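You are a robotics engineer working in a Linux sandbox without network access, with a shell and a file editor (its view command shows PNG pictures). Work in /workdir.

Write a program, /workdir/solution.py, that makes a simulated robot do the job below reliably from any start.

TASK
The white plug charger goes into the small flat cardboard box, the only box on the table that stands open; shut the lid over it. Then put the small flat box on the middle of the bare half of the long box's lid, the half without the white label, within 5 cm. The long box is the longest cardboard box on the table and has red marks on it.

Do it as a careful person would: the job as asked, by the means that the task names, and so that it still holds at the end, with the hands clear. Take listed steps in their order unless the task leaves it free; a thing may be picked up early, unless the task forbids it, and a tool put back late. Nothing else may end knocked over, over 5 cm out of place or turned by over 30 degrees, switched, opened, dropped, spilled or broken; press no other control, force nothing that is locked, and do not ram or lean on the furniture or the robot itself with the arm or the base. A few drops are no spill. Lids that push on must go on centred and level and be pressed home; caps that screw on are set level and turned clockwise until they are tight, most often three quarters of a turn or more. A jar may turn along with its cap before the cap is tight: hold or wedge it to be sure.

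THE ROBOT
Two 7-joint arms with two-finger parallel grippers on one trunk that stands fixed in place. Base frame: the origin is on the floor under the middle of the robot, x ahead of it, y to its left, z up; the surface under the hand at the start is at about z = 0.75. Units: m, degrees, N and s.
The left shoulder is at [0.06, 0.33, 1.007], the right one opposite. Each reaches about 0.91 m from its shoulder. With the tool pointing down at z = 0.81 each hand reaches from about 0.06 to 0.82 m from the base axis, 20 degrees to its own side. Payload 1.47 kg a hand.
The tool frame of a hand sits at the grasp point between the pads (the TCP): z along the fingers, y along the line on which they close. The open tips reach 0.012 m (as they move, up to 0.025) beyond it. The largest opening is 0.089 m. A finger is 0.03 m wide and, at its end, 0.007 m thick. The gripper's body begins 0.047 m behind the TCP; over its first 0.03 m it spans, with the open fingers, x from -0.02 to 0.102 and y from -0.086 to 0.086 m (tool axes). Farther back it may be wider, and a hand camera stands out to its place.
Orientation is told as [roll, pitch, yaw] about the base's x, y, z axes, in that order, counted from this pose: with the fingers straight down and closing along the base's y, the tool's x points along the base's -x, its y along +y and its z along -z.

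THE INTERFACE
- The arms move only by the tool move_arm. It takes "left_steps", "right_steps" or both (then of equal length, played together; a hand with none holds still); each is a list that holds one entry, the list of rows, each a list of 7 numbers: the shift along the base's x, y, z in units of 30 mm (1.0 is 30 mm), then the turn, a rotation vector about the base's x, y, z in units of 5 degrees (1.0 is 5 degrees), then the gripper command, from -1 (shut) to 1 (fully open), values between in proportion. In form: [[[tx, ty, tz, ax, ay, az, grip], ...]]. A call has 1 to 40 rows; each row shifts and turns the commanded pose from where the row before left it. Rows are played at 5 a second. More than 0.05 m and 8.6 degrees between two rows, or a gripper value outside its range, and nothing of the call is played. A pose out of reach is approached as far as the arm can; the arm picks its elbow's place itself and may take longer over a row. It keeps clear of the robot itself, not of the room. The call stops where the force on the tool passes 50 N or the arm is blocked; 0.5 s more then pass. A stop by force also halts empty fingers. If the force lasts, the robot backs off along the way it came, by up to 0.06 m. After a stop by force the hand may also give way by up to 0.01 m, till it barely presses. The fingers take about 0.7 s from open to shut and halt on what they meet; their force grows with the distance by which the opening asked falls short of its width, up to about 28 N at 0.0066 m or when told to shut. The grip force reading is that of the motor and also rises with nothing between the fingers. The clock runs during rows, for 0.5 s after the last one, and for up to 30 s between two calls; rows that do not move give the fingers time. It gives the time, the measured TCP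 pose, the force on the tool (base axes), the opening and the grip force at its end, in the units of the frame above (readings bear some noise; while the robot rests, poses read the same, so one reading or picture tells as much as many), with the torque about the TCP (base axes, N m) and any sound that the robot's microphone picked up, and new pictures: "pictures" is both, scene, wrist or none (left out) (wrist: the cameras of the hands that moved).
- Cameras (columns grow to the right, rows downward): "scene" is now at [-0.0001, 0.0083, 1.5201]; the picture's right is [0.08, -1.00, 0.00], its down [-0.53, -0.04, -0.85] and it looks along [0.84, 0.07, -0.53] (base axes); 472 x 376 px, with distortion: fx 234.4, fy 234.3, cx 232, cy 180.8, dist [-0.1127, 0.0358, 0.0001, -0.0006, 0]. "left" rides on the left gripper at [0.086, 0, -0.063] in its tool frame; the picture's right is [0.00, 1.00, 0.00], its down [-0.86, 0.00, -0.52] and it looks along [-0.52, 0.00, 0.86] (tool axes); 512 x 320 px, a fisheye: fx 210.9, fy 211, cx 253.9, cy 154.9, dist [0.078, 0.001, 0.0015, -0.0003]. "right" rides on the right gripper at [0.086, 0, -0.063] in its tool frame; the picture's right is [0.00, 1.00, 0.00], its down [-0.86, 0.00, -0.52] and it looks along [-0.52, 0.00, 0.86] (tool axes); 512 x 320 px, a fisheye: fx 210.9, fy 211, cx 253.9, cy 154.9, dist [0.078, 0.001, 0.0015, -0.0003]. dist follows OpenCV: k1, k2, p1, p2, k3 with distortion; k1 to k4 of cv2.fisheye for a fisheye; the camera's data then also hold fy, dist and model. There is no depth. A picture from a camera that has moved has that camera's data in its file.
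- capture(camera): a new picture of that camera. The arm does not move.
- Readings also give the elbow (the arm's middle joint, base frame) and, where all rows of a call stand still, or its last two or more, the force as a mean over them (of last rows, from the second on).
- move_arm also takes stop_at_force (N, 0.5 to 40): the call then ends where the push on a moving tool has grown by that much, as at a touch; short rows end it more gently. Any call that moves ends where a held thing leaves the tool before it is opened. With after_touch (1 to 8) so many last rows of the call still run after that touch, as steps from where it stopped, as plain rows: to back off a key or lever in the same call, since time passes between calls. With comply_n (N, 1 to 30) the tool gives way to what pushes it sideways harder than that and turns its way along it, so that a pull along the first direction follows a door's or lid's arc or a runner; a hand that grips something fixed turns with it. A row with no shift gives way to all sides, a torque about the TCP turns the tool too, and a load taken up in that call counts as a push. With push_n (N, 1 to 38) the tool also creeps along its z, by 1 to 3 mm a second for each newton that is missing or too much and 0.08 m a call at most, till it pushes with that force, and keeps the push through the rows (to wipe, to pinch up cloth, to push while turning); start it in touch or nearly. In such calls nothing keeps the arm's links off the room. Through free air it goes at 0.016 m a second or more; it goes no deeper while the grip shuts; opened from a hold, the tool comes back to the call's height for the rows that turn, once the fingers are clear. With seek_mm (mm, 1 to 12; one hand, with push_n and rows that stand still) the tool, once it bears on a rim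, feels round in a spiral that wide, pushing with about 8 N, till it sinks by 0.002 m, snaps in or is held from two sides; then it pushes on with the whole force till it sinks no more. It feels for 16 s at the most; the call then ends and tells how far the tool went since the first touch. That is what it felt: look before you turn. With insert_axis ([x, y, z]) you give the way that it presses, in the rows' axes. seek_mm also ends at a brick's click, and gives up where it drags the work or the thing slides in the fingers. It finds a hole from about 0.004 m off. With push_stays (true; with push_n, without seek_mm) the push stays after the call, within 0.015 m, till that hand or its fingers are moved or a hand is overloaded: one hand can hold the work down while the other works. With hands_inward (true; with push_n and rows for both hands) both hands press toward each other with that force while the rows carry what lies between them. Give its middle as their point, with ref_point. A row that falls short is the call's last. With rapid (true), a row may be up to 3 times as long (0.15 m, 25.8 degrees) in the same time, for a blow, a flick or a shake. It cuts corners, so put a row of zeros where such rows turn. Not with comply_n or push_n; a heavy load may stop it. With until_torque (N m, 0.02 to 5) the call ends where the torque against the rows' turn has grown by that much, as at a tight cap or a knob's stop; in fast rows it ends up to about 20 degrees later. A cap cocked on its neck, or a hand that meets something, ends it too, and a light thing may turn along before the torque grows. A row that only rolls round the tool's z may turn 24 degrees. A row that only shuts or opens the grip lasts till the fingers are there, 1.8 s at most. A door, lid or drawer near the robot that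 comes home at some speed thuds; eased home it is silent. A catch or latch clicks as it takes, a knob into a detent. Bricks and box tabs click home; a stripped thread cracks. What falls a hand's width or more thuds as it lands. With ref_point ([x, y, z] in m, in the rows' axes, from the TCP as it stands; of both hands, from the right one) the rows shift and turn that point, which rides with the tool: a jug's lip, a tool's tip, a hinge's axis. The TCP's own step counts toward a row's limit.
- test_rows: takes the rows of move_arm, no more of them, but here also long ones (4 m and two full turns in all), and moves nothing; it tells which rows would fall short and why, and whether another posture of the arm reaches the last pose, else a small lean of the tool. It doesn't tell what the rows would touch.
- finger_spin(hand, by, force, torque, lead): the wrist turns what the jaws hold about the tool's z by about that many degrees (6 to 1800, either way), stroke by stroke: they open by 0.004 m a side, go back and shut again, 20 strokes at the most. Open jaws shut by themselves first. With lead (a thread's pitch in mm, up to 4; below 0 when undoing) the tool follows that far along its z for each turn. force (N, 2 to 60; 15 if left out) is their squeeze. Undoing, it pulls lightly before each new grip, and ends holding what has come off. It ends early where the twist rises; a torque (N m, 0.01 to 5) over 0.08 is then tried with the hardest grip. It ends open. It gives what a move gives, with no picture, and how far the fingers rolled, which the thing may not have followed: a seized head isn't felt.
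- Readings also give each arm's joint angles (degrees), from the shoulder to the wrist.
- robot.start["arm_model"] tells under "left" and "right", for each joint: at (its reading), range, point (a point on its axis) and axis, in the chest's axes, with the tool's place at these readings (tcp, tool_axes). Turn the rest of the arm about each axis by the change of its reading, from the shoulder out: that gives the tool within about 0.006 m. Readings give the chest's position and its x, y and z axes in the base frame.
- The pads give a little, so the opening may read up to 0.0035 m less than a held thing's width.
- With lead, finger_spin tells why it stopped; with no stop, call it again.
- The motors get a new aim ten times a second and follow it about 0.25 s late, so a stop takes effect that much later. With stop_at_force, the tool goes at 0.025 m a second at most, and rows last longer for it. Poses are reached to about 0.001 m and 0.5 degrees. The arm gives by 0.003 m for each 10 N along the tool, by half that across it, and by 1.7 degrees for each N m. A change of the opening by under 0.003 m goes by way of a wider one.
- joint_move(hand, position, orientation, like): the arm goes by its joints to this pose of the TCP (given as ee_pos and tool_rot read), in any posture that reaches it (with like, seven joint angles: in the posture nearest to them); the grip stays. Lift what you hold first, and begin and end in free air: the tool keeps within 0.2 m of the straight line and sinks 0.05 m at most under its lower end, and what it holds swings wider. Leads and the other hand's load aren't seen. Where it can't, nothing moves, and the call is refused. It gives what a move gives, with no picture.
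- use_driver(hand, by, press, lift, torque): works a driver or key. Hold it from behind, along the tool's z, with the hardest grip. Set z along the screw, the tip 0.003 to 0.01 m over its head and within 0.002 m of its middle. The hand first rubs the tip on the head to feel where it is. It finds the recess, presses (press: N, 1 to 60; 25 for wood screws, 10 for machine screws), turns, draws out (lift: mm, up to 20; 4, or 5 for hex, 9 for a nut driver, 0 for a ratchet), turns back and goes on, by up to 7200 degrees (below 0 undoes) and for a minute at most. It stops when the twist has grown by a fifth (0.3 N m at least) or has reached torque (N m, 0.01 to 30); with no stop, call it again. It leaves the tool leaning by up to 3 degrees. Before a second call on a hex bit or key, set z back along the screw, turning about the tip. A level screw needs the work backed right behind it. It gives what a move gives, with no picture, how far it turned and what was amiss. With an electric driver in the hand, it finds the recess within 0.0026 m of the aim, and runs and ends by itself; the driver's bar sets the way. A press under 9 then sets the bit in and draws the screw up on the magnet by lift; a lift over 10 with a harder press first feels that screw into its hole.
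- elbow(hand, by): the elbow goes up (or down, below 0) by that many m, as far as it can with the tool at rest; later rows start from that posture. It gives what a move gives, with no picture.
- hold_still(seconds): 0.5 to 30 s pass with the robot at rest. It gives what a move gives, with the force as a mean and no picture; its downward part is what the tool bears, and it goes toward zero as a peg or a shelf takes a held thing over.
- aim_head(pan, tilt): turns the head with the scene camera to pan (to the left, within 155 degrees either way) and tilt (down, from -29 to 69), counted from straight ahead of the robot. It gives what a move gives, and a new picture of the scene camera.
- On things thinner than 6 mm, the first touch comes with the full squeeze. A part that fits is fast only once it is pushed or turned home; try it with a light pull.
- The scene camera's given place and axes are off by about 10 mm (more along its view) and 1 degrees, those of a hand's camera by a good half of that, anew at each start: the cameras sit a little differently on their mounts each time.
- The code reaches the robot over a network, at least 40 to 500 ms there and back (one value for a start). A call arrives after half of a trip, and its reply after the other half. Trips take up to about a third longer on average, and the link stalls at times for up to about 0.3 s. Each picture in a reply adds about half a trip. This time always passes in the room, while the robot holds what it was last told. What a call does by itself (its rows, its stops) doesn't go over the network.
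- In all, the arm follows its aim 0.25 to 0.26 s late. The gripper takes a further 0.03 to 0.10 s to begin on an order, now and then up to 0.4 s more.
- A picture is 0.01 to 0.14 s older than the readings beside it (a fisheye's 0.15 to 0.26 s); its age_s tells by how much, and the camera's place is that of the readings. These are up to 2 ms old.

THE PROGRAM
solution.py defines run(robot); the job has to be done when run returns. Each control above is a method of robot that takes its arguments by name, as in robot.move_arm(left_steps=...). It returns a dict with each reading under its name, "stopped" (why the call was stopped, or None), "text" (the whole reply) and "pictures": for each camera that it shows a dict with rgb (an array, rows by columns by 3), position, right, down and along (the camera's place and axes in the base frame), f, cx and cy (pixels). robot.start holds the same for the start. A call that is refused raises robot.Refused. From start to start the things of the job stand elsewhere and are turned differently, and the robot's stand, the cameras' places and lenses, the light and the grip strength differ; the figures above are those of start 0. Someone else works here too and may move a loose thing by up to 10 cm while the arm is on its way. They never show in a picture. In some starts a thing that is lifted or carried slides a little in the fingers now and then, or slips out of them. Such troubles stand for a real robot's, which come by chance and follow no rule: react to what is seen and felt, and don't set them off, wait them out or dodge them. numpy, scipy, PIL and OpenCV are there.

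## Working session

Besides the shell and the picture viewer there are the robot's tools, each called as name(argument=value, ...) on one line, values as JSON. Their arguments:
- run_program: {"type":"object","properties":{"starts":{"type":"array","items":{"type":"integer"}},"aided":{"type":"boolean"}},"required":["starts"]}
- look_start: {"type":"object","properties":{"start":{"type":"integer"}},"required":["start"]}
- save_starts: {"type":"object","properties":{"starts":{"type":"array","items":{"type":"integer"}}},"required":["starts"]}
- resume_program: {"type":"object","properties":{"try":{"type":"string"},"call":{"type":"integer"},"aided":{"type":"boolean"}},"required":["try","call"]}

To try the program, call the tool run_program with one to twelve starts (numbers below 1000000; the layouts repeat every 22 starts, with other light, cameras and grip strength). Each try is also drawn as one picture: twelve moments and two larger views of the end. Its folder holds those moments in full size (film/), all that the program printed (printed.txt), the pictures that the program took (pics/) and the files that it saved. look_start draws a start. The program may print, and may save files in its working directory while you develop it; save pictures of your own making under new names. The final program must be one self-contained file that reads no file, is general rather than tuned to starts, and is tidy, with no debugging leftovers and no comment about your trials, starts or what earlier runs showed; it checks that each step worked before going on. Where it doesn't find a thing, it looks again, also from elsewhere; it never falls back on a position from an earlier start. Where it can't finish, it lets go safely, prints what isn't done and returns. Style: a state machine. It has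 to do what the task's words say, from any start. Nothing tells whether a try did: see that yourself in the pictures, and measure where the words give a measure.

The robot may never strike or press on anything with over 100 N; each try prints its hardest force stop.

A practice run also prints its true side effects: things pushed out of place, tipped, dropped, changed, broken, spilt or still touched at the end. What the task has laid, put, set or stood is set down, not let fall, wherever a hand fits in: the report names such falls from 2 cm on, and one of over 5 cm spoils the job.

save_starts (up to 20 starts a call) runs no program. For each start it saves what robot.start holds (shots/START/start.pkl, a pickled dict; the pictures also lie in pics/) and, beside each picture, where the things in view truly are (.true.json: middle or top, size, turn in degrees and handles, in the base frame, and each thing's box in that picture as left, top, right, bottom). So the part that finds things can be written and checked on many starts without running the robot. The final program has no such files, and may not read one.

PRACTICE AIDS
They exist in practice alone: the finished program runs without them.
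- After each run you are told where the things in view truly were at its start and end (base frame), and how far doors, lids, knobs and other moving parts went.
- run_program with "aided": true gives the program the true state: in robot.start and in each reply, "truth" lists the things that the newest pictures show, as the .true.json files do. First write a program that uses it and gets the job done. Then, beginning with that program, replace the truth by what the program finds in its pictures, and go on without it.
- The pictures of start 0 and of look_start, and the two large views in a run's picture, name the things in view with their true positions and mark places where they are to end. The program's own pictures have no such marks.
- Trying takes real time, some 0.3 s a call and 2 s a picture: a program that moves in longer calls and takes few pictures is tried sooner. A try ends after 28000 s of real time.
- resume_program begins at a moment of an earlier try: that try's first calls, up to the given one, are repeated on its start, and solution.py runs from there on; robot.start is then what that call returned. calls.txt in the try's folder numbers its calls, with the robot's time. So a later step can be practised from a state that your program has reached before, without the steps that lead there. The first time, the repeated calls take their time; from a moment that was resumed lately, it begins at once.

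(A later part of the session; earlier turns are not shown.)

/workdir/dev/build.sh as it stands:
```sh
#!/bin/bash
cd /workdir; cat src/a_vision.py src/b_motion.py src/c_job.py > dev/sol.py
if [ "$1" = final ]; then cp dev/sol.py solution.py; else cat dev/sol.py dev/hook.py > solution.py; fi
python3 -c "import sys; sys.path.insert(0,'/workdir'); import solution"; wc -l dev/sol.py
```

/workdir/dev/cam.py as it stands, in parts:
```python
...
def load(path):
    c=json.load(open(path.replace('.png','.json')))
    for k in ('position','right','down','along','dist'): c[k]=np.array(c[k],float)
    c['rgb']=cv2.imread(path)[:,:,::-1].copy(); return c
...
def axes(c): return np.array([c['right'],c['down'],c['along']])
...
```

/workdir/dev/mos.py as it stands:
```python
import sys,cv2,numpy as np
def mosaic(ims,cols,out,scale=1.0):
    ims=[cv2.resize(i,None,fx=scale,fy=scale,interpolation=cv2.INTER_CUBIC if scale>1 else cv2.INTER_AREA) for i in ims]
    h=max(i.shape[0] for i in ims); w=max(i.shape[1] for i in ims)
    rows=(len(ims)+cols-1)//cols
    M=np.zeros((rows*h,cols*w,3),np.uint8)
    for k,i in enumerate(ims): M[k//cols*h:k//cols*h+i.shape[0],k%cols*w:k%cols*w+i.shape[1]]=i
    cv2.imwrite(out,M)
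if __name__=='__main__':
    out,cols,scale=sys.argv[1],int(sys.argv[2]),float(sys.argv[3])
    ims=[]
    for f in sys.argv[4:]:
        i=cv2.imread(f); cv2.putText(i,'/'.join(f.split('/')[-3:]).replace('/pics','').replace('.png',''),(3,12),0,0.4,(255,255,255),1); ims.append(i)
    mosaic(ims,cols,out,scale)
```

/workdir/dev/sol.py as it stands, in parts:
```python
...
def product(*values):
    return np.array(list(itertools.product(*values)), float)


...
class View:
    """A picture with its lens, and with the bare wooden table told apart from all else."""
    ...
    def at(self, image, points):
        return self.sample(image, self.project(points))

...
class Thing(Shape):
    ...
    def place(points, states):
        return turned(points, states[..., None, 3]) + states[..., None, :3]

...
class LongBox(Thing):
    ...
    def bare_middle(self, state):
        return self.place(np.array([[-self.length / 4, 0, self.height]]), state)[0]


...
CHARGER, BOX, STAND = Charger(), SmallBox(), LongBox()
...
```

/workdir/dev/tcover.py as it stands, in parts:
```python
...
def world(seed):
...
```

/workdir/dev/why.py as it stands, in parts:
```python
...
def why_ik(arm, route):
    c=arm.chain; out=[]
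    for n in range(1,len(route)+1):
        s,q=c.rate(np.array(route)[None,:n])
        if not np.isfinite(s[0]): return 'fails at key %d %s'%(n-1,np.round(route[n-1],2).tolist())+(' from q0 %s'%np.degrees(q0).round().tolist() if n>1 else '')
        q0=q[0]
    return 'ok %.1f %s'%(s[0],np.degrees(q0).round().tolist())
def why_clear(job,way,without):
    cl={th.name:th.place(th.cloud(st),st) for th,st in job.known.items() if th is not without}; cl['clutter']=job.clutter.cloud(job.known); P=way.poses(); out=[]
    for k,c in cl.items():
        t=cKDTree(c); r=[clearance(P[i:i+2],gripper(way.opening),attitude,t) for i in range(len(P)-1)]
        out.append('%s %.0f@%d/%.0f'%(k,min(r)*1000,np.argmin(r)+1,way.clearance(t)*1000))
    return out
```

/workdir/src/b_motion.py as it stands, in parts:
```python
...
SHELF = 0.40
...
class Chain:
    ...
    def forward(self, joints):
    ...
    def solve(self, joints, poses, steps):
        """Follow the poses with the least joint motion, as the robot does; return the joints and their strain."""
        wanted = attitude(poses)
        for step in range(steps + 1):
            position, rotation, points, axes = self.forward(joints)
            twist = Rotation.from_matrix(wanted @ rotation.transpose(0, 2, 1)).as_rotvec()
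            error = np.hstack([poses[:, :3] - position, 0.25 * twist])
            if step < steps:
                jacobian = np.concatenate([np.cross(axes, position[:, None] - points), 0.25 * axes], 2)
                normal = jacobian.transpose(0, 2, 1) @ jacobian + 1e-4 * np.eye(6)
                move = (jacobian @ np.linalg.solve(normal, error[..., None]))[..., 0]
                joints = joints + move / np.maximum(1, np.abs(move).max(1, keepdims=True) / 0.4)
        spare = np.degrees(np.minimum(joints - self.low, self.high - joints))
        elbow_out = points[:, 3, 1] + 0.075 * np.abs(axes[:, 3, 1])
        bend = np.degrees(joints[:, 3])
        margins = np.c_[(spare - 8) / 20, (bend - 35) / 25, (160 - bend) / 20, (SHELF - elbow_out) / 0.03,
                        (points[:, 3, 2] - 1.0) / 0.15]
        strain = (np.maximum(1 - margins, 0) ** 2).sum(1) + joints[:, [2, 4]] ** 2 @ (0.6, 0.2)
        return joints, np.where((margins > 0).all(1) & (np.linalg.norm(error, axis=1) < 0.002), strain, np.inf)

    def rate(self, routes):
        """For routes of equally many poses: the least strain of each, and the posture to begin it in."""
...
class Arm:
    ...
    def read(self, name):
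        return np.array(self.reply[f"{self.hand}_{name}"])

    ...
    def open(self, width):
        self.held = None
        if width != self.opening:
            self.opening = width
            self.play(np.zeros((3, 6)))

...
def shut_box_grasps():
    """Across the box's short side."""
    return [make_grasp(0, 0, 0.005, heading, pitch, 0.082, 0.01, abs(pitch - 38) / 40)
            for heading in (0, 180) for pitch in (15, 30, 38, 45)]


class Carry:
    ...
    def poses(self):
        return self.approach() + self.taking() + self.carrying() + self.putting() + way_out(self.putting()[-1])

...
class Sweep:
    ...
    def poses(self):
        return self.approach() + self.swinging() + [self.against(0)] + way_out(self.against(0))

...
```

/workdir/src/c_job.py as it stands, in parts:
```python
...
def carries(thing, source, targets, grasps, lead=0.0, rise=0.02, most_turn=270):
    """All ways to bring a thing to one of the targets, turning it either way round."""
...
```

```bash
cd /workdir/dev; cat > /tmp/q.py <<'E'
import sys; sys.path.insert(0,'/workdir/dev')
from tcover import *; from why import *
job,st,l=world(1); del job.known[CHARGER]; job.known[BOX][4]=0; job.known[STAND]=st
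for g in shut_box_grasps()[1:4]:
    for w in carries(BOX,job.known[BOX],[np.r_[STAND.bare_middle(st),st[3]+g.heading,0]],[g],lead=.16,rise=.02,most_turn=180)[::15]:
        print(g.pitch,w.lift,round(w.cost,2),why_ik(job.arms[0],w.poses()),why_clear(job,w,BOX))
c=job.arms[0].chain; w=carries(BOX,job.known[BOX],[np.r_[STAND.bare_middle(st),st[3],0]],[shut_box_grasps()[2]],lead=.16,rise=.02,most_turn=180)[0]
P=np.array(w.poses()); s,q=c.rate(P[None,:1])
for a,b in zip(P,P[1:]):
    for p in np.linspace(a,b,5)[1:]: q,s=c.solve(q,p[None],3)
    _,_,pt,ax=c.forward(q); print(b,np.degrees(q[0]).round(),s,pt[0,3],ax[0,3])
E
python3 /tmp/q.py
```

```text
30 0.02 1.91 fails at key 7 [0.72, 0.18, 0.88, -5.0, 30.0] from q0 [34.0, -10.0, 2.0, 137.0, -35.0, 34.0, 66.0] ['long box 7@9/7', 'clutter 45@9/41']
30 0.135 5.36 fails at key 8 [0.88, 0.16, 0.88, -5.0, 30.0] from q0 [34.0, -10.0, 2.0, 137.0, -35.0, 34.0, 66.0] ['long box 7@9/7', 'clutter 45@9/41']
38 0.02 1.71 fails at key 7 [0.72, 0.18, 0.88, -5.0, 38.0] from q0 [28.0, -11.0, 8.0, 141.0, -50.0, 29.0, 80.0] ['long box 8@9/8', 'clutter 44@9/41']
38 0.135 5.16 ok 0.7 [28.0, -11.0, 8.0, 141.0, -50.0, 29.0, 80.0] ['long box 8@9/8', 'clutter 44@9/41']
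45 0.02 1.89 fails at key 11 [0.82, 0.17, 1.0, -5.0, 45.0] from q0 [22.0, -12.0, 14.0, 143.0, -65.0, 27.0, 95.0] ['long box 7@9/7', 'clutter 44@9/41']
45 0.135 5.34 fails at key 10 [0.82, 0.17, 0.92, -5.0, 45.0] from q0 [22.0, -12.0, 14.0, 143.0, -65.0, 27.0, 95.0] ['long box 7@9/7', 'clutter 44@9/41']
[ 0.5   0.09  0.86  4.   38.  ] [-31.  16.  65. 136. -88.  33. 109.] [inf] [0.17 0.34 1.28] [ 0.53  0.81 -0.24]
[ 0.54  0.09  0.82  4.   38.  ] [-25.  29.  57. 129. -99.  39. 111.] [inf] [0.23 0.36 1.25] [ 0.44  0.8  -0.4 ]
[ 0.54  0.09  0.78  4.   38.  ] [ -20.   36.   52.  127. -108.   42.  118.] [inf] [0.26 0.36 1.22] [ 0.39  0.79 -0.47]
[ 0.54  0.09  0.8   4.   38.  ] [ -22.   33.   54.  128. -104.   41.  115.] [inf] [0.25 0.36 1.24] [ 0.41  0.8  -0.44]
[ 0.63  0.13  0.8  -0.5  38.  ] [ -26.   41.   49.  116. -106.   33.  100.] [inf] [0.27 0.39 1.21] [ 0.22  0.84 -0.49]
[ 0.72  0.18  0.8  -5.   38.  ] [-27.  51.  45.  99. -99.  26.  78.] [inf] [0.3  0.41 1.16] [ 0.08  0.83 -0.55]
[ 0.72  0.18  0.88 -5.   38.  ] [-32.  43.  52. 102. -84.  29.  66.] [inf] [0.27 0.41 1.2 ] [ 0.16  0.83 -0.54]
[ 0.88  0.16  0.88 -5.   38.  ] [ -8.  73.  52.  47. -72.  43.  34.] [1.52] [0.35 0.33 1.06] [ 0.14  0.64 -0.76]
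[ 0.88  0.16  0.86 -5.   38.  ] [ -8.  75.  51.  47. -72.  41.  35.] [1.59] [0.35 0.33 1.05] [ 0.12  0.65 -0.75]
[ 0.84  0.17  0.92 -5.   38.  ] [-19.  60.  54.  69. -73.  41.  43.] [inf] [0.33 0.38 1.13] [ 0.19  0.69 -0.69]
[ 0.84  0.17  1.   -5.   38.  ] [-18.  56.  58.  64. -67.  49.  37.] [inf] [0.32 0.37 1.15] [ 0.29  0.65 -0.7 ]
```

```bash
cd /workdir; python3 - <<'E'
s=open('src/b_motion.py').read()
s=s.replace('''        elbow_out = points[:, 3, 1] + 0.075 * np.abs(axes[:, 3, 1])
''','''        shelf = np.interp(points[:, 3, 0], (0.2, 0.3), (SHELF, SHELF + 0.04))
        elbow_out = points[:, 3, 1] + 0.075 * np.abs(axes[:, 3, 1])
''').replace("(SHELF - elbow_out) / 0.03","(shelf - elbow_out) / 0.03")
open('src/b_motion.py','w').write(s)
E
dev/build.sh; cd dev; python3 tcover.py 1 2; python3 tcover.py 31 32
```

```text
1099 dev/sol.py
1 |pack l h180 p35 l20 b0 |l270/0 |stack l h0 p38 l20 b0 2s
31 |pack r h180 p35 l20 b0 |r90/0 |stack l h0 p30 l70 b9 3s
```

run_program(starts=[2], aided=true)

```text
start 2: the program ran to its end; ended at 281 s after 122 calls; force stops 0; side effects: none; picture: runs/009_start2/film.png
truly, at the start (base frame, m): plug charger middle [0.572, -0.284, 0.762], turned 113.0 degrees; small flat box top [0.655, -0.026, 0.753], turned 5.0 degrees; small flat box lid middle [0.651, 0.016, 0.828], turned to 95.0 degrees (shut 0.0, open 170.0); small flat box middle [0.655, -0.026, 0.767], turned 5.0 degrees; bare front half of the long box lid top [0.831, 0.163, 0.831], turned -95.0 degrees; free end of the full spare tape roll middle [0.374, 0.539, 0.984], turned to 0.0 degrees (shut -10.0, open 178.0)
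truly, at the end (base frame, m): small flat box top [0.848, 0.159, 0.834], turned -6.0 degrees; small flat box lid middle [0.848, 0.156, 0.865], turned to 0.0 degrees (shut 0.0, open 170.0); small flat box middle [0.848, 0.159, 0.848], turned -6.0 degrees; bare front half of the long box lid top [0.844, 0.16, 0.831], turned -95.0 degrees; free end of the full spare tape roll middle [0.374, 0.539, 0.984], turned to 0.0 degrees (shut -10.0, open 178.0); full spare tape roll middle [0.36, 0.6, 0.984], turned -90.0 degrees
truly, parts that move: small flat box lid turns from 0 (shut) to 170 (open) degrees: 95 at the start, -0 to 95 on the way, 0 at the end; free end of the full spare tape roll turns from -10 (shut) to 178 (open) degrees: 0 at the start, 0 to 0 on the way, 0 at the end; twelve volt two amp adapter box lid turns from 0 (shut) to 170 (open) degrees: -0 at the start, -0 to -0 on the way, -0 at the end; gashed adapter box lid turns from 0 (shut) to 170 (open) degrees: -0 at the start, -0 to -0 on the way, -0 at the end; flat adapter box lid turns from 0 (shut) to 170 (open) degrees: -0 at the start, -0 to -0 on the way, -0 at the end; long box lid turns from 0 (shut) to 170 (open) degrees: -0 at the start, -0 to -0 on the way, -0 at the end; free end of the packing tape roll turns from -10 (shut) to 178 (open) degrees: 0 at the start, 0 to 0 on the way, 0 at the end; small carton back long flap turns from 0 (shut) to 170 (open) degrees: 0 at the start, 0 to 0 on the way, 0 at the end
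ool got []
STACK: the left arm was stopped: stopped in row 14 (left hand): the force on the tool changed by as much as was asked; the commanded pose now lies on the row's line, as far along as the tool got
   call 63 move_arm stopped in row 3 (left hand): the force on the tool changed by as much as was asked; the commanded pose now lies on the row's line, as far along as the tool got []
   touch 63 0.019699322044162915 [-0.4  0.1  1.6]
SURVEY -> FIND_BOX call 68 t 154 cpu 0.1
   see 71 small box [ 0.6579 -0.0287  0.75    5.1622 -2.2912] err 0.9 1.3 0.2
FIND_BOX -> FIND_STAND call 71 t 160 cpu 1.3
   see 74 long box [ 0.9098  0.1523  0.75   -5.9689  0.    ] err 0.8 -2.7 -1.0
FIND_STAND -> STACK call 74 t 168 cpu 2.0
   plan 768 1.0s ('left', ((0, 38, 0.089), 0.02, [0.85, 0.16, 0.83, -5.97, 0.0]), [62.0, 20.0, -25.0, 106.0, -35.0, 33.0, 72.0])
   see 76 small box [ 0.6585 -0.0309  0.75    5.5691 -2.6789] err 1.5 -0.9 0.6
   see 78 small box [ 0.6573 -0.0298  0.75    5.238  -1.2927] err 0.3 0.2 0.2
   grasp 81 0.0818 27.5
   call 87 move_arm stopped in row 3 (left hand): the force on the tool changed by as much as was asked; the commanded pose now lies on the row's line, as far along as the tool got []
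   touch 87 0.01809720312914842 [-0.2  0.7 -0.7]
STACK: the small box did not come to rest at the height expected
   call 93 move_arm stopped in row 4 (left hand): the force on the tool changed by as much as was asked; the commanded pose now lies on the row's line, as far along as the tool got []
   touch 93 0.013997708266071496 [-0.6  1.2  0.4]
SURVEY -> FIND_BOX call 98 t 222 cpu 0.1
   see 100 small box [ 0.6597 -0.0281  0.75    5.2152 -5.6041] err 0.7 0.9 0.2
FIND_BOX -> FIND_STAND call 100 t 228 cpu 1.3
   see 103 long box [ 0.9097  0.1522  0.75   -5.9903  0.    ] err 0.7 -2.8 -1.0
FIND_STAND -> STACK call 103 t 236 cpu 2.0
   plan 768 1.1s ('left', ((0, 38, 0.089), 0.02, [0.85, 0.16, 0.83, -5.99, 0.0]), [62.0, 20.0, -25.0, 106.0, -35.0, 33.0, 72.0])
   see 105 small box [ 0.6604 -0.0306  0.75    5.3031 -4.1553] err 1.4 -1.6 0.3
   see 107 small box [ 0.6587 -0.0294  0.75    5.2647 -1.2007] err -0.3 -0.4 0.3
   grasp 110 0.0815 27.1
   call 117 move_arm stopped in row 12 (left hand): the force on the tool changed by as much as was asked; the commanded pose now lies on the row's line, as far along as the tool got []
   touch 117 9.71510972660461e-05 [ 0.4 -0.1  0.5]
STACK -> CHECK call 120 t 277 cpu 1.4
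CHECK -> DONE call 122 t 281 cpu 0.1
The job is done.
```

```bash
cd /workdir; head -c 3500 runs/009_start2/printed.txt | cut -c1-210; cat > dev/calls.py <<'E'
import sys,pickle,glob,numpy as np
np.set_printoptions(precision=4,suppress=True,linewidth=200)
log,_=pickle.load(open(glob.glob('/workdir/runs/%s*/log.pkl'%sys.argv[1])[0],'rb'))
for n,name,kw,r in log:
    if int(sys.argv[2])<=n<=int(sys.argv[3]):
        h=kw.get('hand') or ('left' if 'left_steps' in kw else 'right'); rows=kw.get(h+'_steps',[[]])[0]
        print(n,name[:5],h[0],len(rows),kw.get('stop_at_force',''),'t%.0f'%r['time'],r[h+'_ee_pos'],r[h+'_tool_rot'],'F',r[h+'_ft_force'],'w',r[h+'_grip_width'],(r['stopped'] or '')[:60], [l for l in r['text'].split('\n') if 'heard' in l] or '')
E
python3 dev/calls.py 009 81 87;  python3 - <<'E'
import pickle
log,_=pickle.load(open('/workdir/runs/009_start2/log.pkl','rb')); print(log[86][3]['text'][:1200])
E
```

```text
SURVEY -> FIND_BOX call 3 t 8 cpu 0.1
   see 5 small box [ 0.6548 -0.0246  0.75    5.2208 94.7345] err -0.2 1.4 0.2
FIND_BOX -> FIND_CHARGER call 5 t 14 cpu 1.6
   see 7 charger [  0.5718  -0.2858   0.75   113.4056   0.    ] err -0.2 -1.8 0.4
FIND_CHARGER -> PACK call 7 t 19 cpu 1.7
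   plan 288 1.3s ('right', ((0, 35, 0.056999999999999995), 0.02, [0.65, -0.02, 0.75, 95.22, 0.0]), [-21.0, 33.0, 8.0, 76.0, 23.0, 94.0, -130.0])
   see 9 charger [  0.57    -0.2837   0.75   113.2144   0.    ] err -2.0 0.3 0.2
   see 12 charger [  0.5708  -0.2841   0.75   113.1555   0.    ] err -1.2 -0.1 0.2
   grasp 15 0.0361 28.1
   see 20 small box [ 0.6543 -0.0254  0.75    5.5464 96.5264] err -0.7 0.6 0.5
   call 23 move_arm stopped in row 11 (right hand): the force on the tool changed by as much as was asked; the commanded pose now lies on the row's line, as far along as the tool got []
   touch 23 0.0003392520649283526 [-1.5 -0.7  0.4]
PACK -> FIND_BOX call 26 t 64 cpu 1.6
   see 27 small box [ 0.6532 -0.0254  0.75    5.1987 94.5805] err -1.8 0.6 0.2
FIND_BOX -> SHUT call 27 t 65 cpu 0.1
   plan 36 0.3s ('right', (90, 15), [26.0, 47.0, 5.0, 49.0, 10.0, 78.0, -67.0])
   see 30 small box [ 0.6535 -0.0254  0.75    5.2571 93.5498] err -1.5 0.6 0.3
   call 40 move_arm stopped in row 14 (right hand): the force on the tool changed by as much as was asked; the commanded pose now lies on the row's line, as far along as the tool got ['heard: click']
   touch 40 -0.0004288347699336059 [ 0.3 -0.2  0.5]
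SHUT -> FIND_BOX call 42 t 100 cpu 0.5
   see 43 small box [ 0.6545 -0.0259  0.75    5.7083 -3.0994] err -1.5 0.1 -0.3
FIND_BOX -> FIND_STAND call 43 t 101 cpu 0.1
   see 46 long box [  0.8965   0.1551   0.75   354.0011   0.    ] err 0.5 -1.9 -1.0
FIND_STAND -> STACK call 46 t 109 cpu 2.3
   plan 768 1.0s ('left', ((0, 38, 0.089), 0.02, [0.83, 0.16, 0.83, -6.0, 0.0]), [62.0, 19.0, -24.0, 107.0, -36.0, 34.0, 73.0])
   see 48 small box [ 0.6569 -0.0273  0.75    5.6091 -2.2365] err 0.9 -1.3 -0.4
   see 50 small box [ 0.6555 -0.0261  0.75    5.6892 -0.9438] err -0.5 -0.1 -0.3
   grasp 53 0.0818 28.3
   call 58 move_arm stopped in row 14 (left hand): the force on the tool changed by as much as was asked; the commanded pose now lies on the row's line, as far along as the tool got []
STACK: the left arm was stopped: stopped in row 14 (left hand): the force on the tool changed by as much as was asked; the commanded pose now lies on the row's line, as far along as the tool got
   call 63 move_arm stopped in row 3 (left hand): the force on the tool changed by as much as was asked; the commanded pose now lies on the row's line, as far along as the tool got []
   touch 63 0.019699322044162915 [-0.4  0.1  1.6]
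SURVEY -> FIND_BOX call 68 t 154 cpu 0.1
   see 71 small box [ 0.6579 -0.0287  0.75    5.1622 -2.2912] err 0.9 1.3 0.2
FIND_BOX -> FIND_STAND call 71 t 160 cpu 1.3
   see 74 long box [ 0.9098  0.1523  0.75   -5.9689  0.    ] err 0.8 -2.7 -1.0
FIND_STAND -> STACK call 74 t 168 cpu 2.0
   plan 768 1.0s ('left', ((0, 38, 0.089), 0.02, [0.85, 0.16, 0.83, -5.97, 0.0]), [62.0, 20.0, -25.0, 106.0, -35.0, 33.0, 72.0])
   see 76 small box [ 0.6585 -0.0309  0.75    5.5691 -2.6789] err 1.5 -0.9 0.6
   see 78 small box [ 0.6573 -0.0298  0.75    5.238  -1.2927] err 0.3 0.2 0.2
   grasp 81 0.0818 27.5
   call 87 move_arm stopped in row 3 (left hand): the force on the tool changed by as much as was asked; the commanded pose now lies on the row's line, as far along as the tool got []
   to
81 move_ l 3  t183 [0.658, -0.0312, 0.775] [0.5, 38.0, -174.5] F [0.4, 0.1, -0.5] w 0.0818  
82 move_ l 4  t184 [0.6573, -0.0304, 0.7951] [-0.1, 38.0, -174.8] F [-0.5, 0.7, -0.6] w 0.082  
83 move_ l 8  t187 [0.6717, 0.0744, 0.7962] [0.0, 38.3, 179.6] F [0.5, -0.2, 0.4] w 0.082  
84 move_ l 8  t189 [0.6876, 0.1746, 0.7957] [0.2, 38.0, 174.1] F [-0.2, 0.6, -1.2] w 0.082  
85 move_ l 7  t191 [0.6881, 0.1751, 0.8759] [-0.3, 37.9, 173.8] F [0.9, -0.1, -1.4] w 0.082  
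86 move_ l 34 5 t200 [0.846, 0.1596, 0.8764] [0.1, 38.0, 174.1] F [0.5, -0.9, -1.0] w 0.082  
87 move_ l 5 4 t201 [0.8465, 0.16, 0.8745] [0.2, 38.0, 174.1] F [-0.2, 0.7, -0.7] w 0.082 stopped in row 3 (left hand): the force on the tool changed  
time: 201.0
left_ee_pos: [0.8465, 0.16, 0.8745]
left_tool_rot: [0.2, 38.0, 174.1]
left_ft_force: [-0.2, 0.7, -0.7]
left_ft_torque: [-0.01, 0.01, -0.03]
left_grip_width: 0.082
left_finger_force: 28.0
left_joint angles: [4.0, 53.4, 12.4, 69.1, -30.2, 22.3, 26.5]
left_elbow: [0.3239, 0.3002, 1.1422]
right_ee_pos: [0.381, -0.4193, 1.1203]
right_tool_rot: [-0.1, 10.2, 179.9]
right_ft_force: [0.6, 0.6, 0.4]
right_ft_torque: [0.0, 0.03, -0.02]
right_grip_width: 0.0888
right_finger_force: 0.0
right_joint angles: [-15.6, -35.4, -1.5, 126.0, 2.2, 79.7, -17.1]
right_elbow: [-0.0658, -0.2961, 1.2757]
left joints allow a turn about the tool's z of: [210.0, -190.0]
chest position: [-0.0001, 0.0, 1.0068]
chest axes: [[1.0, 0.0, 0.0], [0.0, 1.0, 0.0], [0.0, 0.0, 1.0]]
head pan, tilt: [-1.0, 48.1]
stopped in row 3 (left hand): the force on the tool changed by as much as was asked; the commanded pose now lies on the row's line, as far along as the tool got
```

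View /workdir/runs/009_start2/film.png

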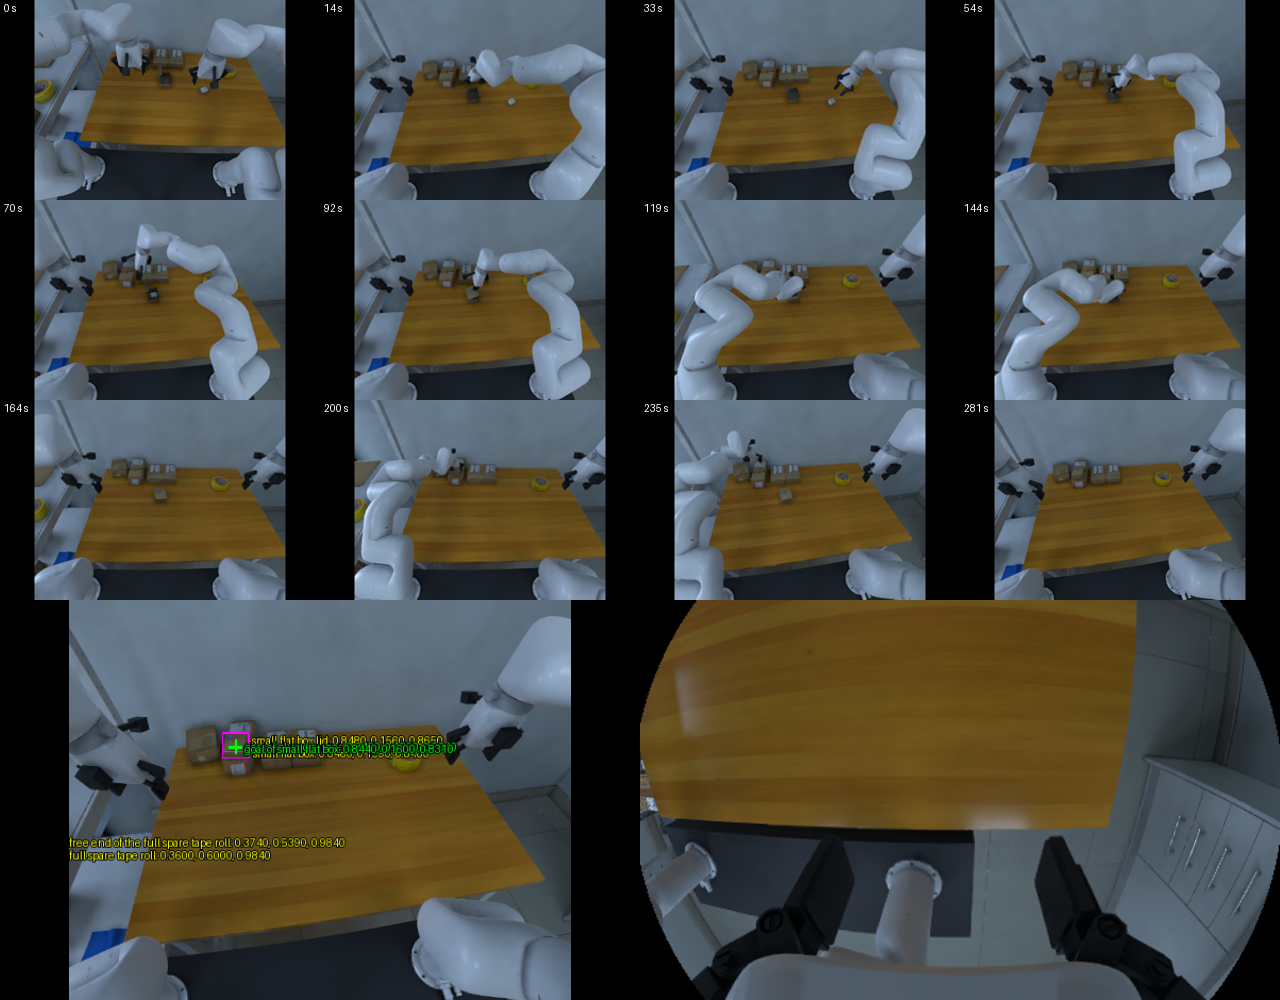

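```bash
cd /workdir; ls runs/009_start2/film runs/009_start2/pics | grep -v json | tr '\n' ' '; python3 dev/calls.py 009 53 66; python3 - <<'E'
import pickle
log,_=pickle.load(open('/workdir/runs/009_start2/log.pkl','rb'))
for n,name,kw,r in log:
    if 53<=n<=64 or 81<=n<=93 or 110<=n<=117: print(n,[(t['centre'],t['yaw'],t['tilt'],t['foot_top_z']) for t in r.get('truth',[]) if t['name']=='small flat box' and 'centre' in t], r['left_ft_torque'])
E
```

```text
runs/009_start2/film: 00_0s.png 01_14s.png 02_33s.png 03_54s.png 04_70s.png 05_92s.png 06_119s.png 07_144s.png 08_164s.png 09_200s.png 10_235s.png 11_281s.png  runs/009_start2/pics: 000_left.png 000_right.png 000_scene.png 004_scene.png 006_right.png 009_right.png 013_right.png 016_right.png 027_right.png 037_right.png 040_right.png 058_right.png 062_left.png 065_left.png 067_left.png 090_scene.png 093_right.png 097_left.png 099_left.png 102_left.png 125_scene.png 127_right.png 131_left.png 133_left.png 135_left.png 151_left.png 53 move_ l 3  t124 [0.6555, -0.0266, 0.7762] [-0.2, 37.7, -174.0] F [-0.4, 1.1, 2.3] w 0.0818  
54 move_ l 4  t125 [0.6544, -0.0244, 0.794] [0.5, 38.1, -174.1] F [-0.5, -0.3, -1.3] w 0.0818  
55 move_ l 8  t128 [0.6657, 0.0752, 0.7977] [-0.4, 38.1, 179.8] F [0.4, 0.4, -0.2] w 0.0817  
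56 move_ l 8  t130 [0.6747, 0.1751, 0.797] [0.2, 38.1, 173.5] F [0.0, -2.1, 6.3] w 0.0817  
57 move_ l 7  t132 [0.6733, 0.1799, 0.8734] [0.2, 37.9, 174.5] F [-0.2, 0.3, -1.0] w 0.0817  
58 move_ l 35 5 t136 [0.7219, 0.1747, 0.8732] [-0.5, 37.9, 174.1] F [-0.7, -0.4, 0.3] w 0.0817 stopped in row 14 (left hand): the force on the tool changed 
59 move_ l 5  t137 [0.6745, 0.18, 0.8779] [0.1, 37.9, 174.0] F [-0.4, 0.2, -0.8] w 0.0817  
60 move_ l 7  t139 [0.6762, 0.1778, 0.7974] [0.2, 38.2, 174.0] F [0.6, -0.3, 3.9] w 0.0817  
61 move_ l 8  t142 [0.6636, 0.0781, 0.7962] [0.0, 38.3, -179.7] F [0.4, 2.4, 5.2] w 0.0817  
62 move_ l 8  t144 [0.6551, -0.0292, 0.795] [-0.3, 37.9, -174.6] F [1.0, 0.8, 4.9] w 0.0817  
63 move_ l 5 4 t145 [0.6541, -0.0302, 0.7951] [-0.3, 37.9, -174.9] F [-0.4, 0.1, 1.6] w 0.0817 stopped in row 3 (left hand): the force on the tool changed  
64 move_ l 3  t146 [0.6553, -0.0293, 0.7951] [0.4, 37.8, -174.5] F [-0.2, -0.1, 0.3] w 0.089  
65 move_ l 6  t148 [0.6081, -0.0335, 0.8534] [-0.1, 37.6, -174.4] F [1.1, 0.8, -0.6] w 0.089  
66 move_ l 7  t150 [0.6094, -0.0325, 0.9609] [0.0, 37.7, -174.4] F [-0.1, -0.5, -0.6] w 0.089  
53 [([0.656, -0.027, 0.767], 6.0, 0, [0.75, 0.784])] [0.02, 0.02, -0.03]
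54 [([0.655, -0.025, 0.785], 5.0, 1, [0.767, 0.803])] [0.0, -0.01, -0.02]
55 [([0.669, 0.075, 0.767], 1.0, 0, [0.75, 0.784])] [-0.02, -0.01, -0.01]
56 [([0.678, 0.175, 0.767], -6.0, 0, [0.75, 0.784])] [0.04, -0.01, -0.01]
57 [([0.676, 0.18, 0.843], -5.0, 0, [0.826, 0.861])] [0.0, -0.03, 0.02]
58 [([0.724, 0.175, 0.843], -5.0, 4, [0.822, 0.865])] [0.0, -0.06, -0.01]
59 [([0.677, 0.18, 0.848], -6.0, 4, [0.827, 0.869])] [0.01, -0.02, -0.01]
60 [([0.679, 0.177, 0.767], -6.0, 0, [0.75, 0.784])] [-0.03, -0.13, 0.0]
61 [([0.667, 0.078, 0.767], 0.0, 0, [0.75, 0.784])] [-0.05, 0.05, 0.0]
62 [([0.658, -0.029, 0.767], 6.0, 0, [0.75, 0.784])] [-0.03, -0.13, -0.02]
63 [([0.657, -0.03, 0.767], 5.0, 0, [0.75, 0.784])] [0.05, -0.04, -0.01]
64 [([0.657, -0.03, 0.767], 5.0, 0, [0.75, 0.784])] [-0.01, -0.02, -0.02]
81 [([0.658, -0.031, 0.767], 5.0, 0, [0.75, 0.784])] [0.0, 0.0, -0.01]
82 [([0.66, -0.03, 0.775], 5.0, 6, [0.752, 0.799])] [-0.02, 0.02, 0.0]
83 [([0.675, 0.075, 0.776], -1.0, 6, [0.753, 0.8])] [0.01, 0.02, 0.01]
84 [([0.69, 0.174, 0.776], -6.0, 6, [0.753, 0.799])] [-0.01, -0.01, -0.01]
85 [([0.692, 0.175, 0.854], -6.0, 9, [0.828, 0.881])] [-0.02, -0.02, -0.01]
86 [([0.849, 0.159, 0.856], -6.0, 7, [0.831, 0.88])] [0.03, 0.03, 0.04]
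87 [([0.849, 0.159, 0.854], -6.0, 5, [0.832, 0.877])] [-0.01, 0.01, -0.03]
88 [([0.849, 0.159, 0.857], -6.0, 5, [0.834, 0.88])] [-0.02, -0.01, 0.03]
89 [([0.691, 0.174, 0.855], -6.0, 9, [0.829, 0.881])] [-0.02, 0.04, -0.02]
90 [([0.694, 0.176, 0.776], -6.0, 9, [0.75, 0.803])] [0.0, 0.17, -0.06]
91 [([0.671, 0.073, 0.769], -1.0, 1, [0.75, 0.787])] [0.03, 0.04, 0.0]
92 [([0.659, -0.031, 0.775], 5.0, 1, [0.756, 0.793])] [0.02, 0.01, 0.03]
93 [([0.659, -0.029, 0.768], 5.0, 0, [0.75, 0.785])] [0.01, 0.02, -0.01]
110 [([0.659, -0.029, 0.767], 6.0, 0, [0.75, 0.784])] [0.04, 0.0, 0.01]
111 [([0.66, -0.029, 0.785], 5.0, 0, [0.768, 0.803])] [0.0, -0.02, 0.01]
112 [([0.675, 0.074, 0.789], 0.0, 0, [0.771, 0.806])] [-0.01, 0.0, 0.02]
113 [([0.687, 0.175, 0.787], -6.0, 0, [0.77, 0.805])] [0.01, -0.04, 0.01]
114 [([0.69, 0.176, 0.867], -6.0, 0, [0.85, 0.885])] [0.03, 0.01, 0.01]
115 [([0.849, 0.159, 0.867], -6.0, 0, [0.849, 0.884])] [0.02, 0.02, 0.02]
116 [([0.848, 0.158, 0.855], -6.0, 0, [0.838, 0.873])] [-0.01, 0.02, 0.02]
117 [([0.848, 0.159, 0.848], -6.0, 0, [0.831, 0.865])] [0.01, 0.02, 0.0]
```

```bash
cd /workdir; python3 dev/mos.py /tmp/a.png 3 1.15 runs/009_start2/pics/{016_right,027_right,037_right,058_right,067_left,151_left}.png
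```

```text
(no output)
```

View /tmp/a.png

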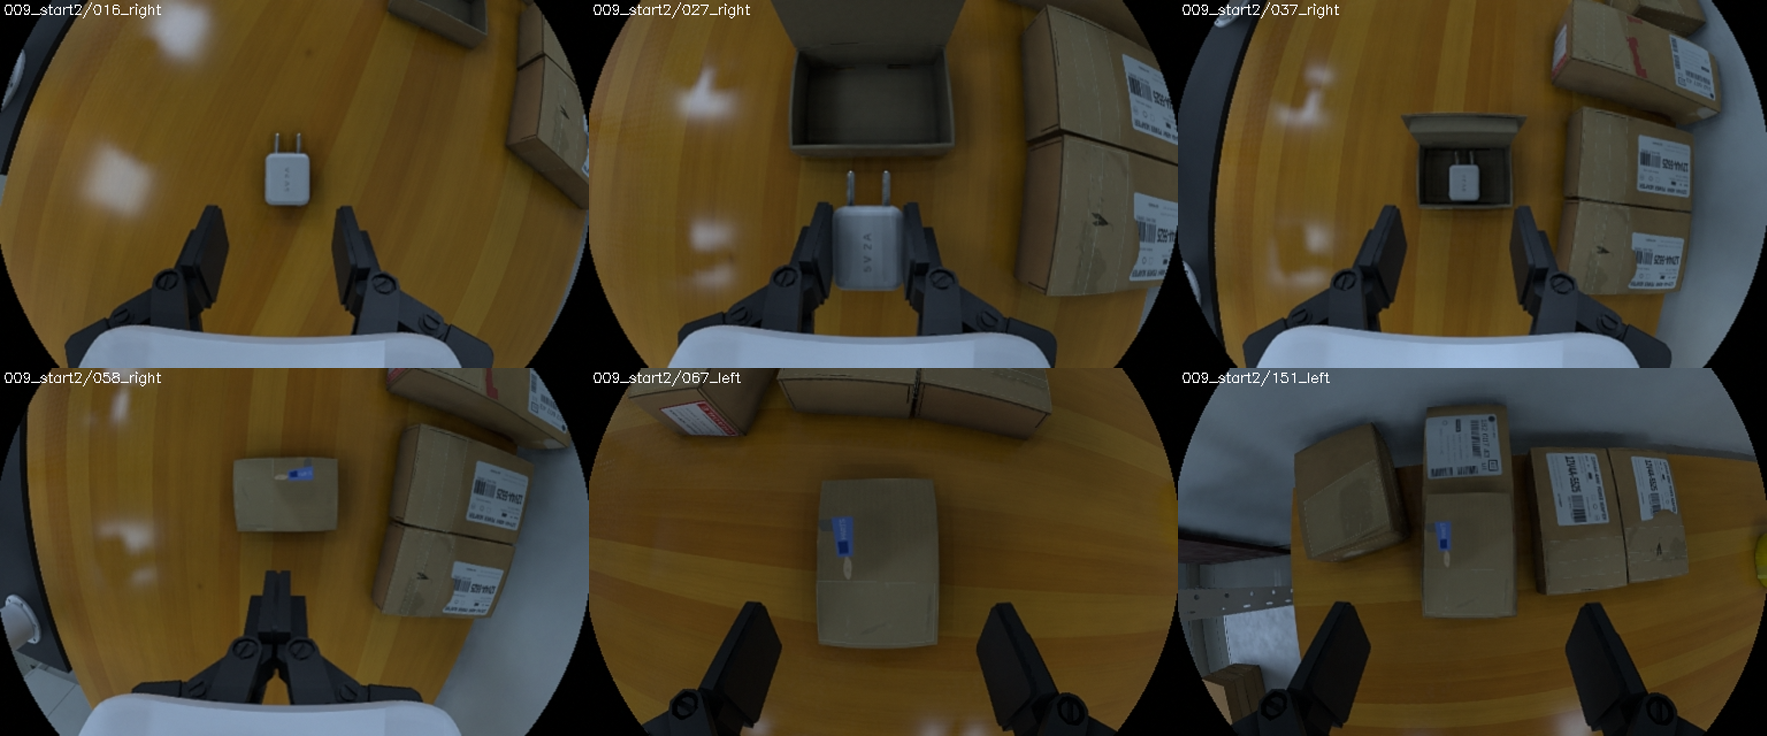

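```bash
cd /workdir; cat > /tmp/q.py <<'E'
import sys,pickle; sys.path.insert(0,'/workdir/dev')
from sol import *
np.set_printoptions(precision=4,suppress=True)
log,off=pickle.load(open('/workdir/runs/009_start2/log.pkl','rb'))
for n,name,kw,r in log:
    if n in (43,48,50,121):
        (cam,pic),=r['pictures'].items(); v=View(pic,off[cam]); t=[t for t in r['truth'] if t['name']=='small flat box' and 'centre' in t][0]
        st=np.array([*t['centre'][:2],t['foot_top_z'][0],t['yaw'],0]); g=product(np.arange(-.1,.16,.002),np.arange(-.08,.08,.002),[.035]); p=v.at(v.pale,BOX.place(g,st)); rd=v.at(v.red,BOX.place(g,st))
        for th in (1.5,1.7,1.9): m=p>th; print(n,th,m.sum(),g[m].mean(0),g[m].min(0),g[m].max(0),rd[m].mean().round(2))
E
python3 /tmp/q.py
```

```text
43 1.5 88 [0.016  0.0234 0.035 ] [0.002 0.018 0.035] [0.028 0.032 0.035] -0.1
43 1.7 73 [0.0157 0.0231 0.035 ] [0.002 0.018 0.035] [0.026 0.03  0.035] -0.11
43 1.9 52 [0.0153 0.0232 0.035 ] [0.004 0.018 0.035] [0.026 0.028 0.035] -0.13
48 1.5 99 [0.0177 0.0213 0.035 ] [0.004 0.014 0.035] [0.03  0.03  0.035] -0.09
48 1.7 79 [0.0178 0.0212 0.035 ] [0.004 0.016 0.035] [0.03  0.028 0.035] -0.11
48 1.9 65 [0.0177 0.0208 0.035 ] [0.006 0.016 0.035] [0.028 0.028 0.035] -0.13
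50 1.5 91 [0.0168 0.0221 0.035 ] [0.004 0.016 0.035] [0.028 0.03  0.035] -0.12
50 1.7 75 [0.017  0.0229 0.035 ] [0.004 0.018 0.035] [0.028 0.03  0.035] -0.14
50 1.9 62 [0.0161 0.0224 0.035 ] [0.004 0.018 0.035] [0.028 0.028 0.035] -0.15
121 1.5 459 [0.0901 0.0059 0.035 ] [ 0.004 -0.028  0.035] [0.144 0.038 0.035] -0.1
121 1.7 73 [0.0173 0.0229 0.035 ] [0.004 0.018 0.035] [0.028 0.03  0.035] -0.14
121 1.9 60 [0.0174 0.0224 0.035 ] [0.006 0.018 0.035] [0.028 0.028 0.035] -0.15
```

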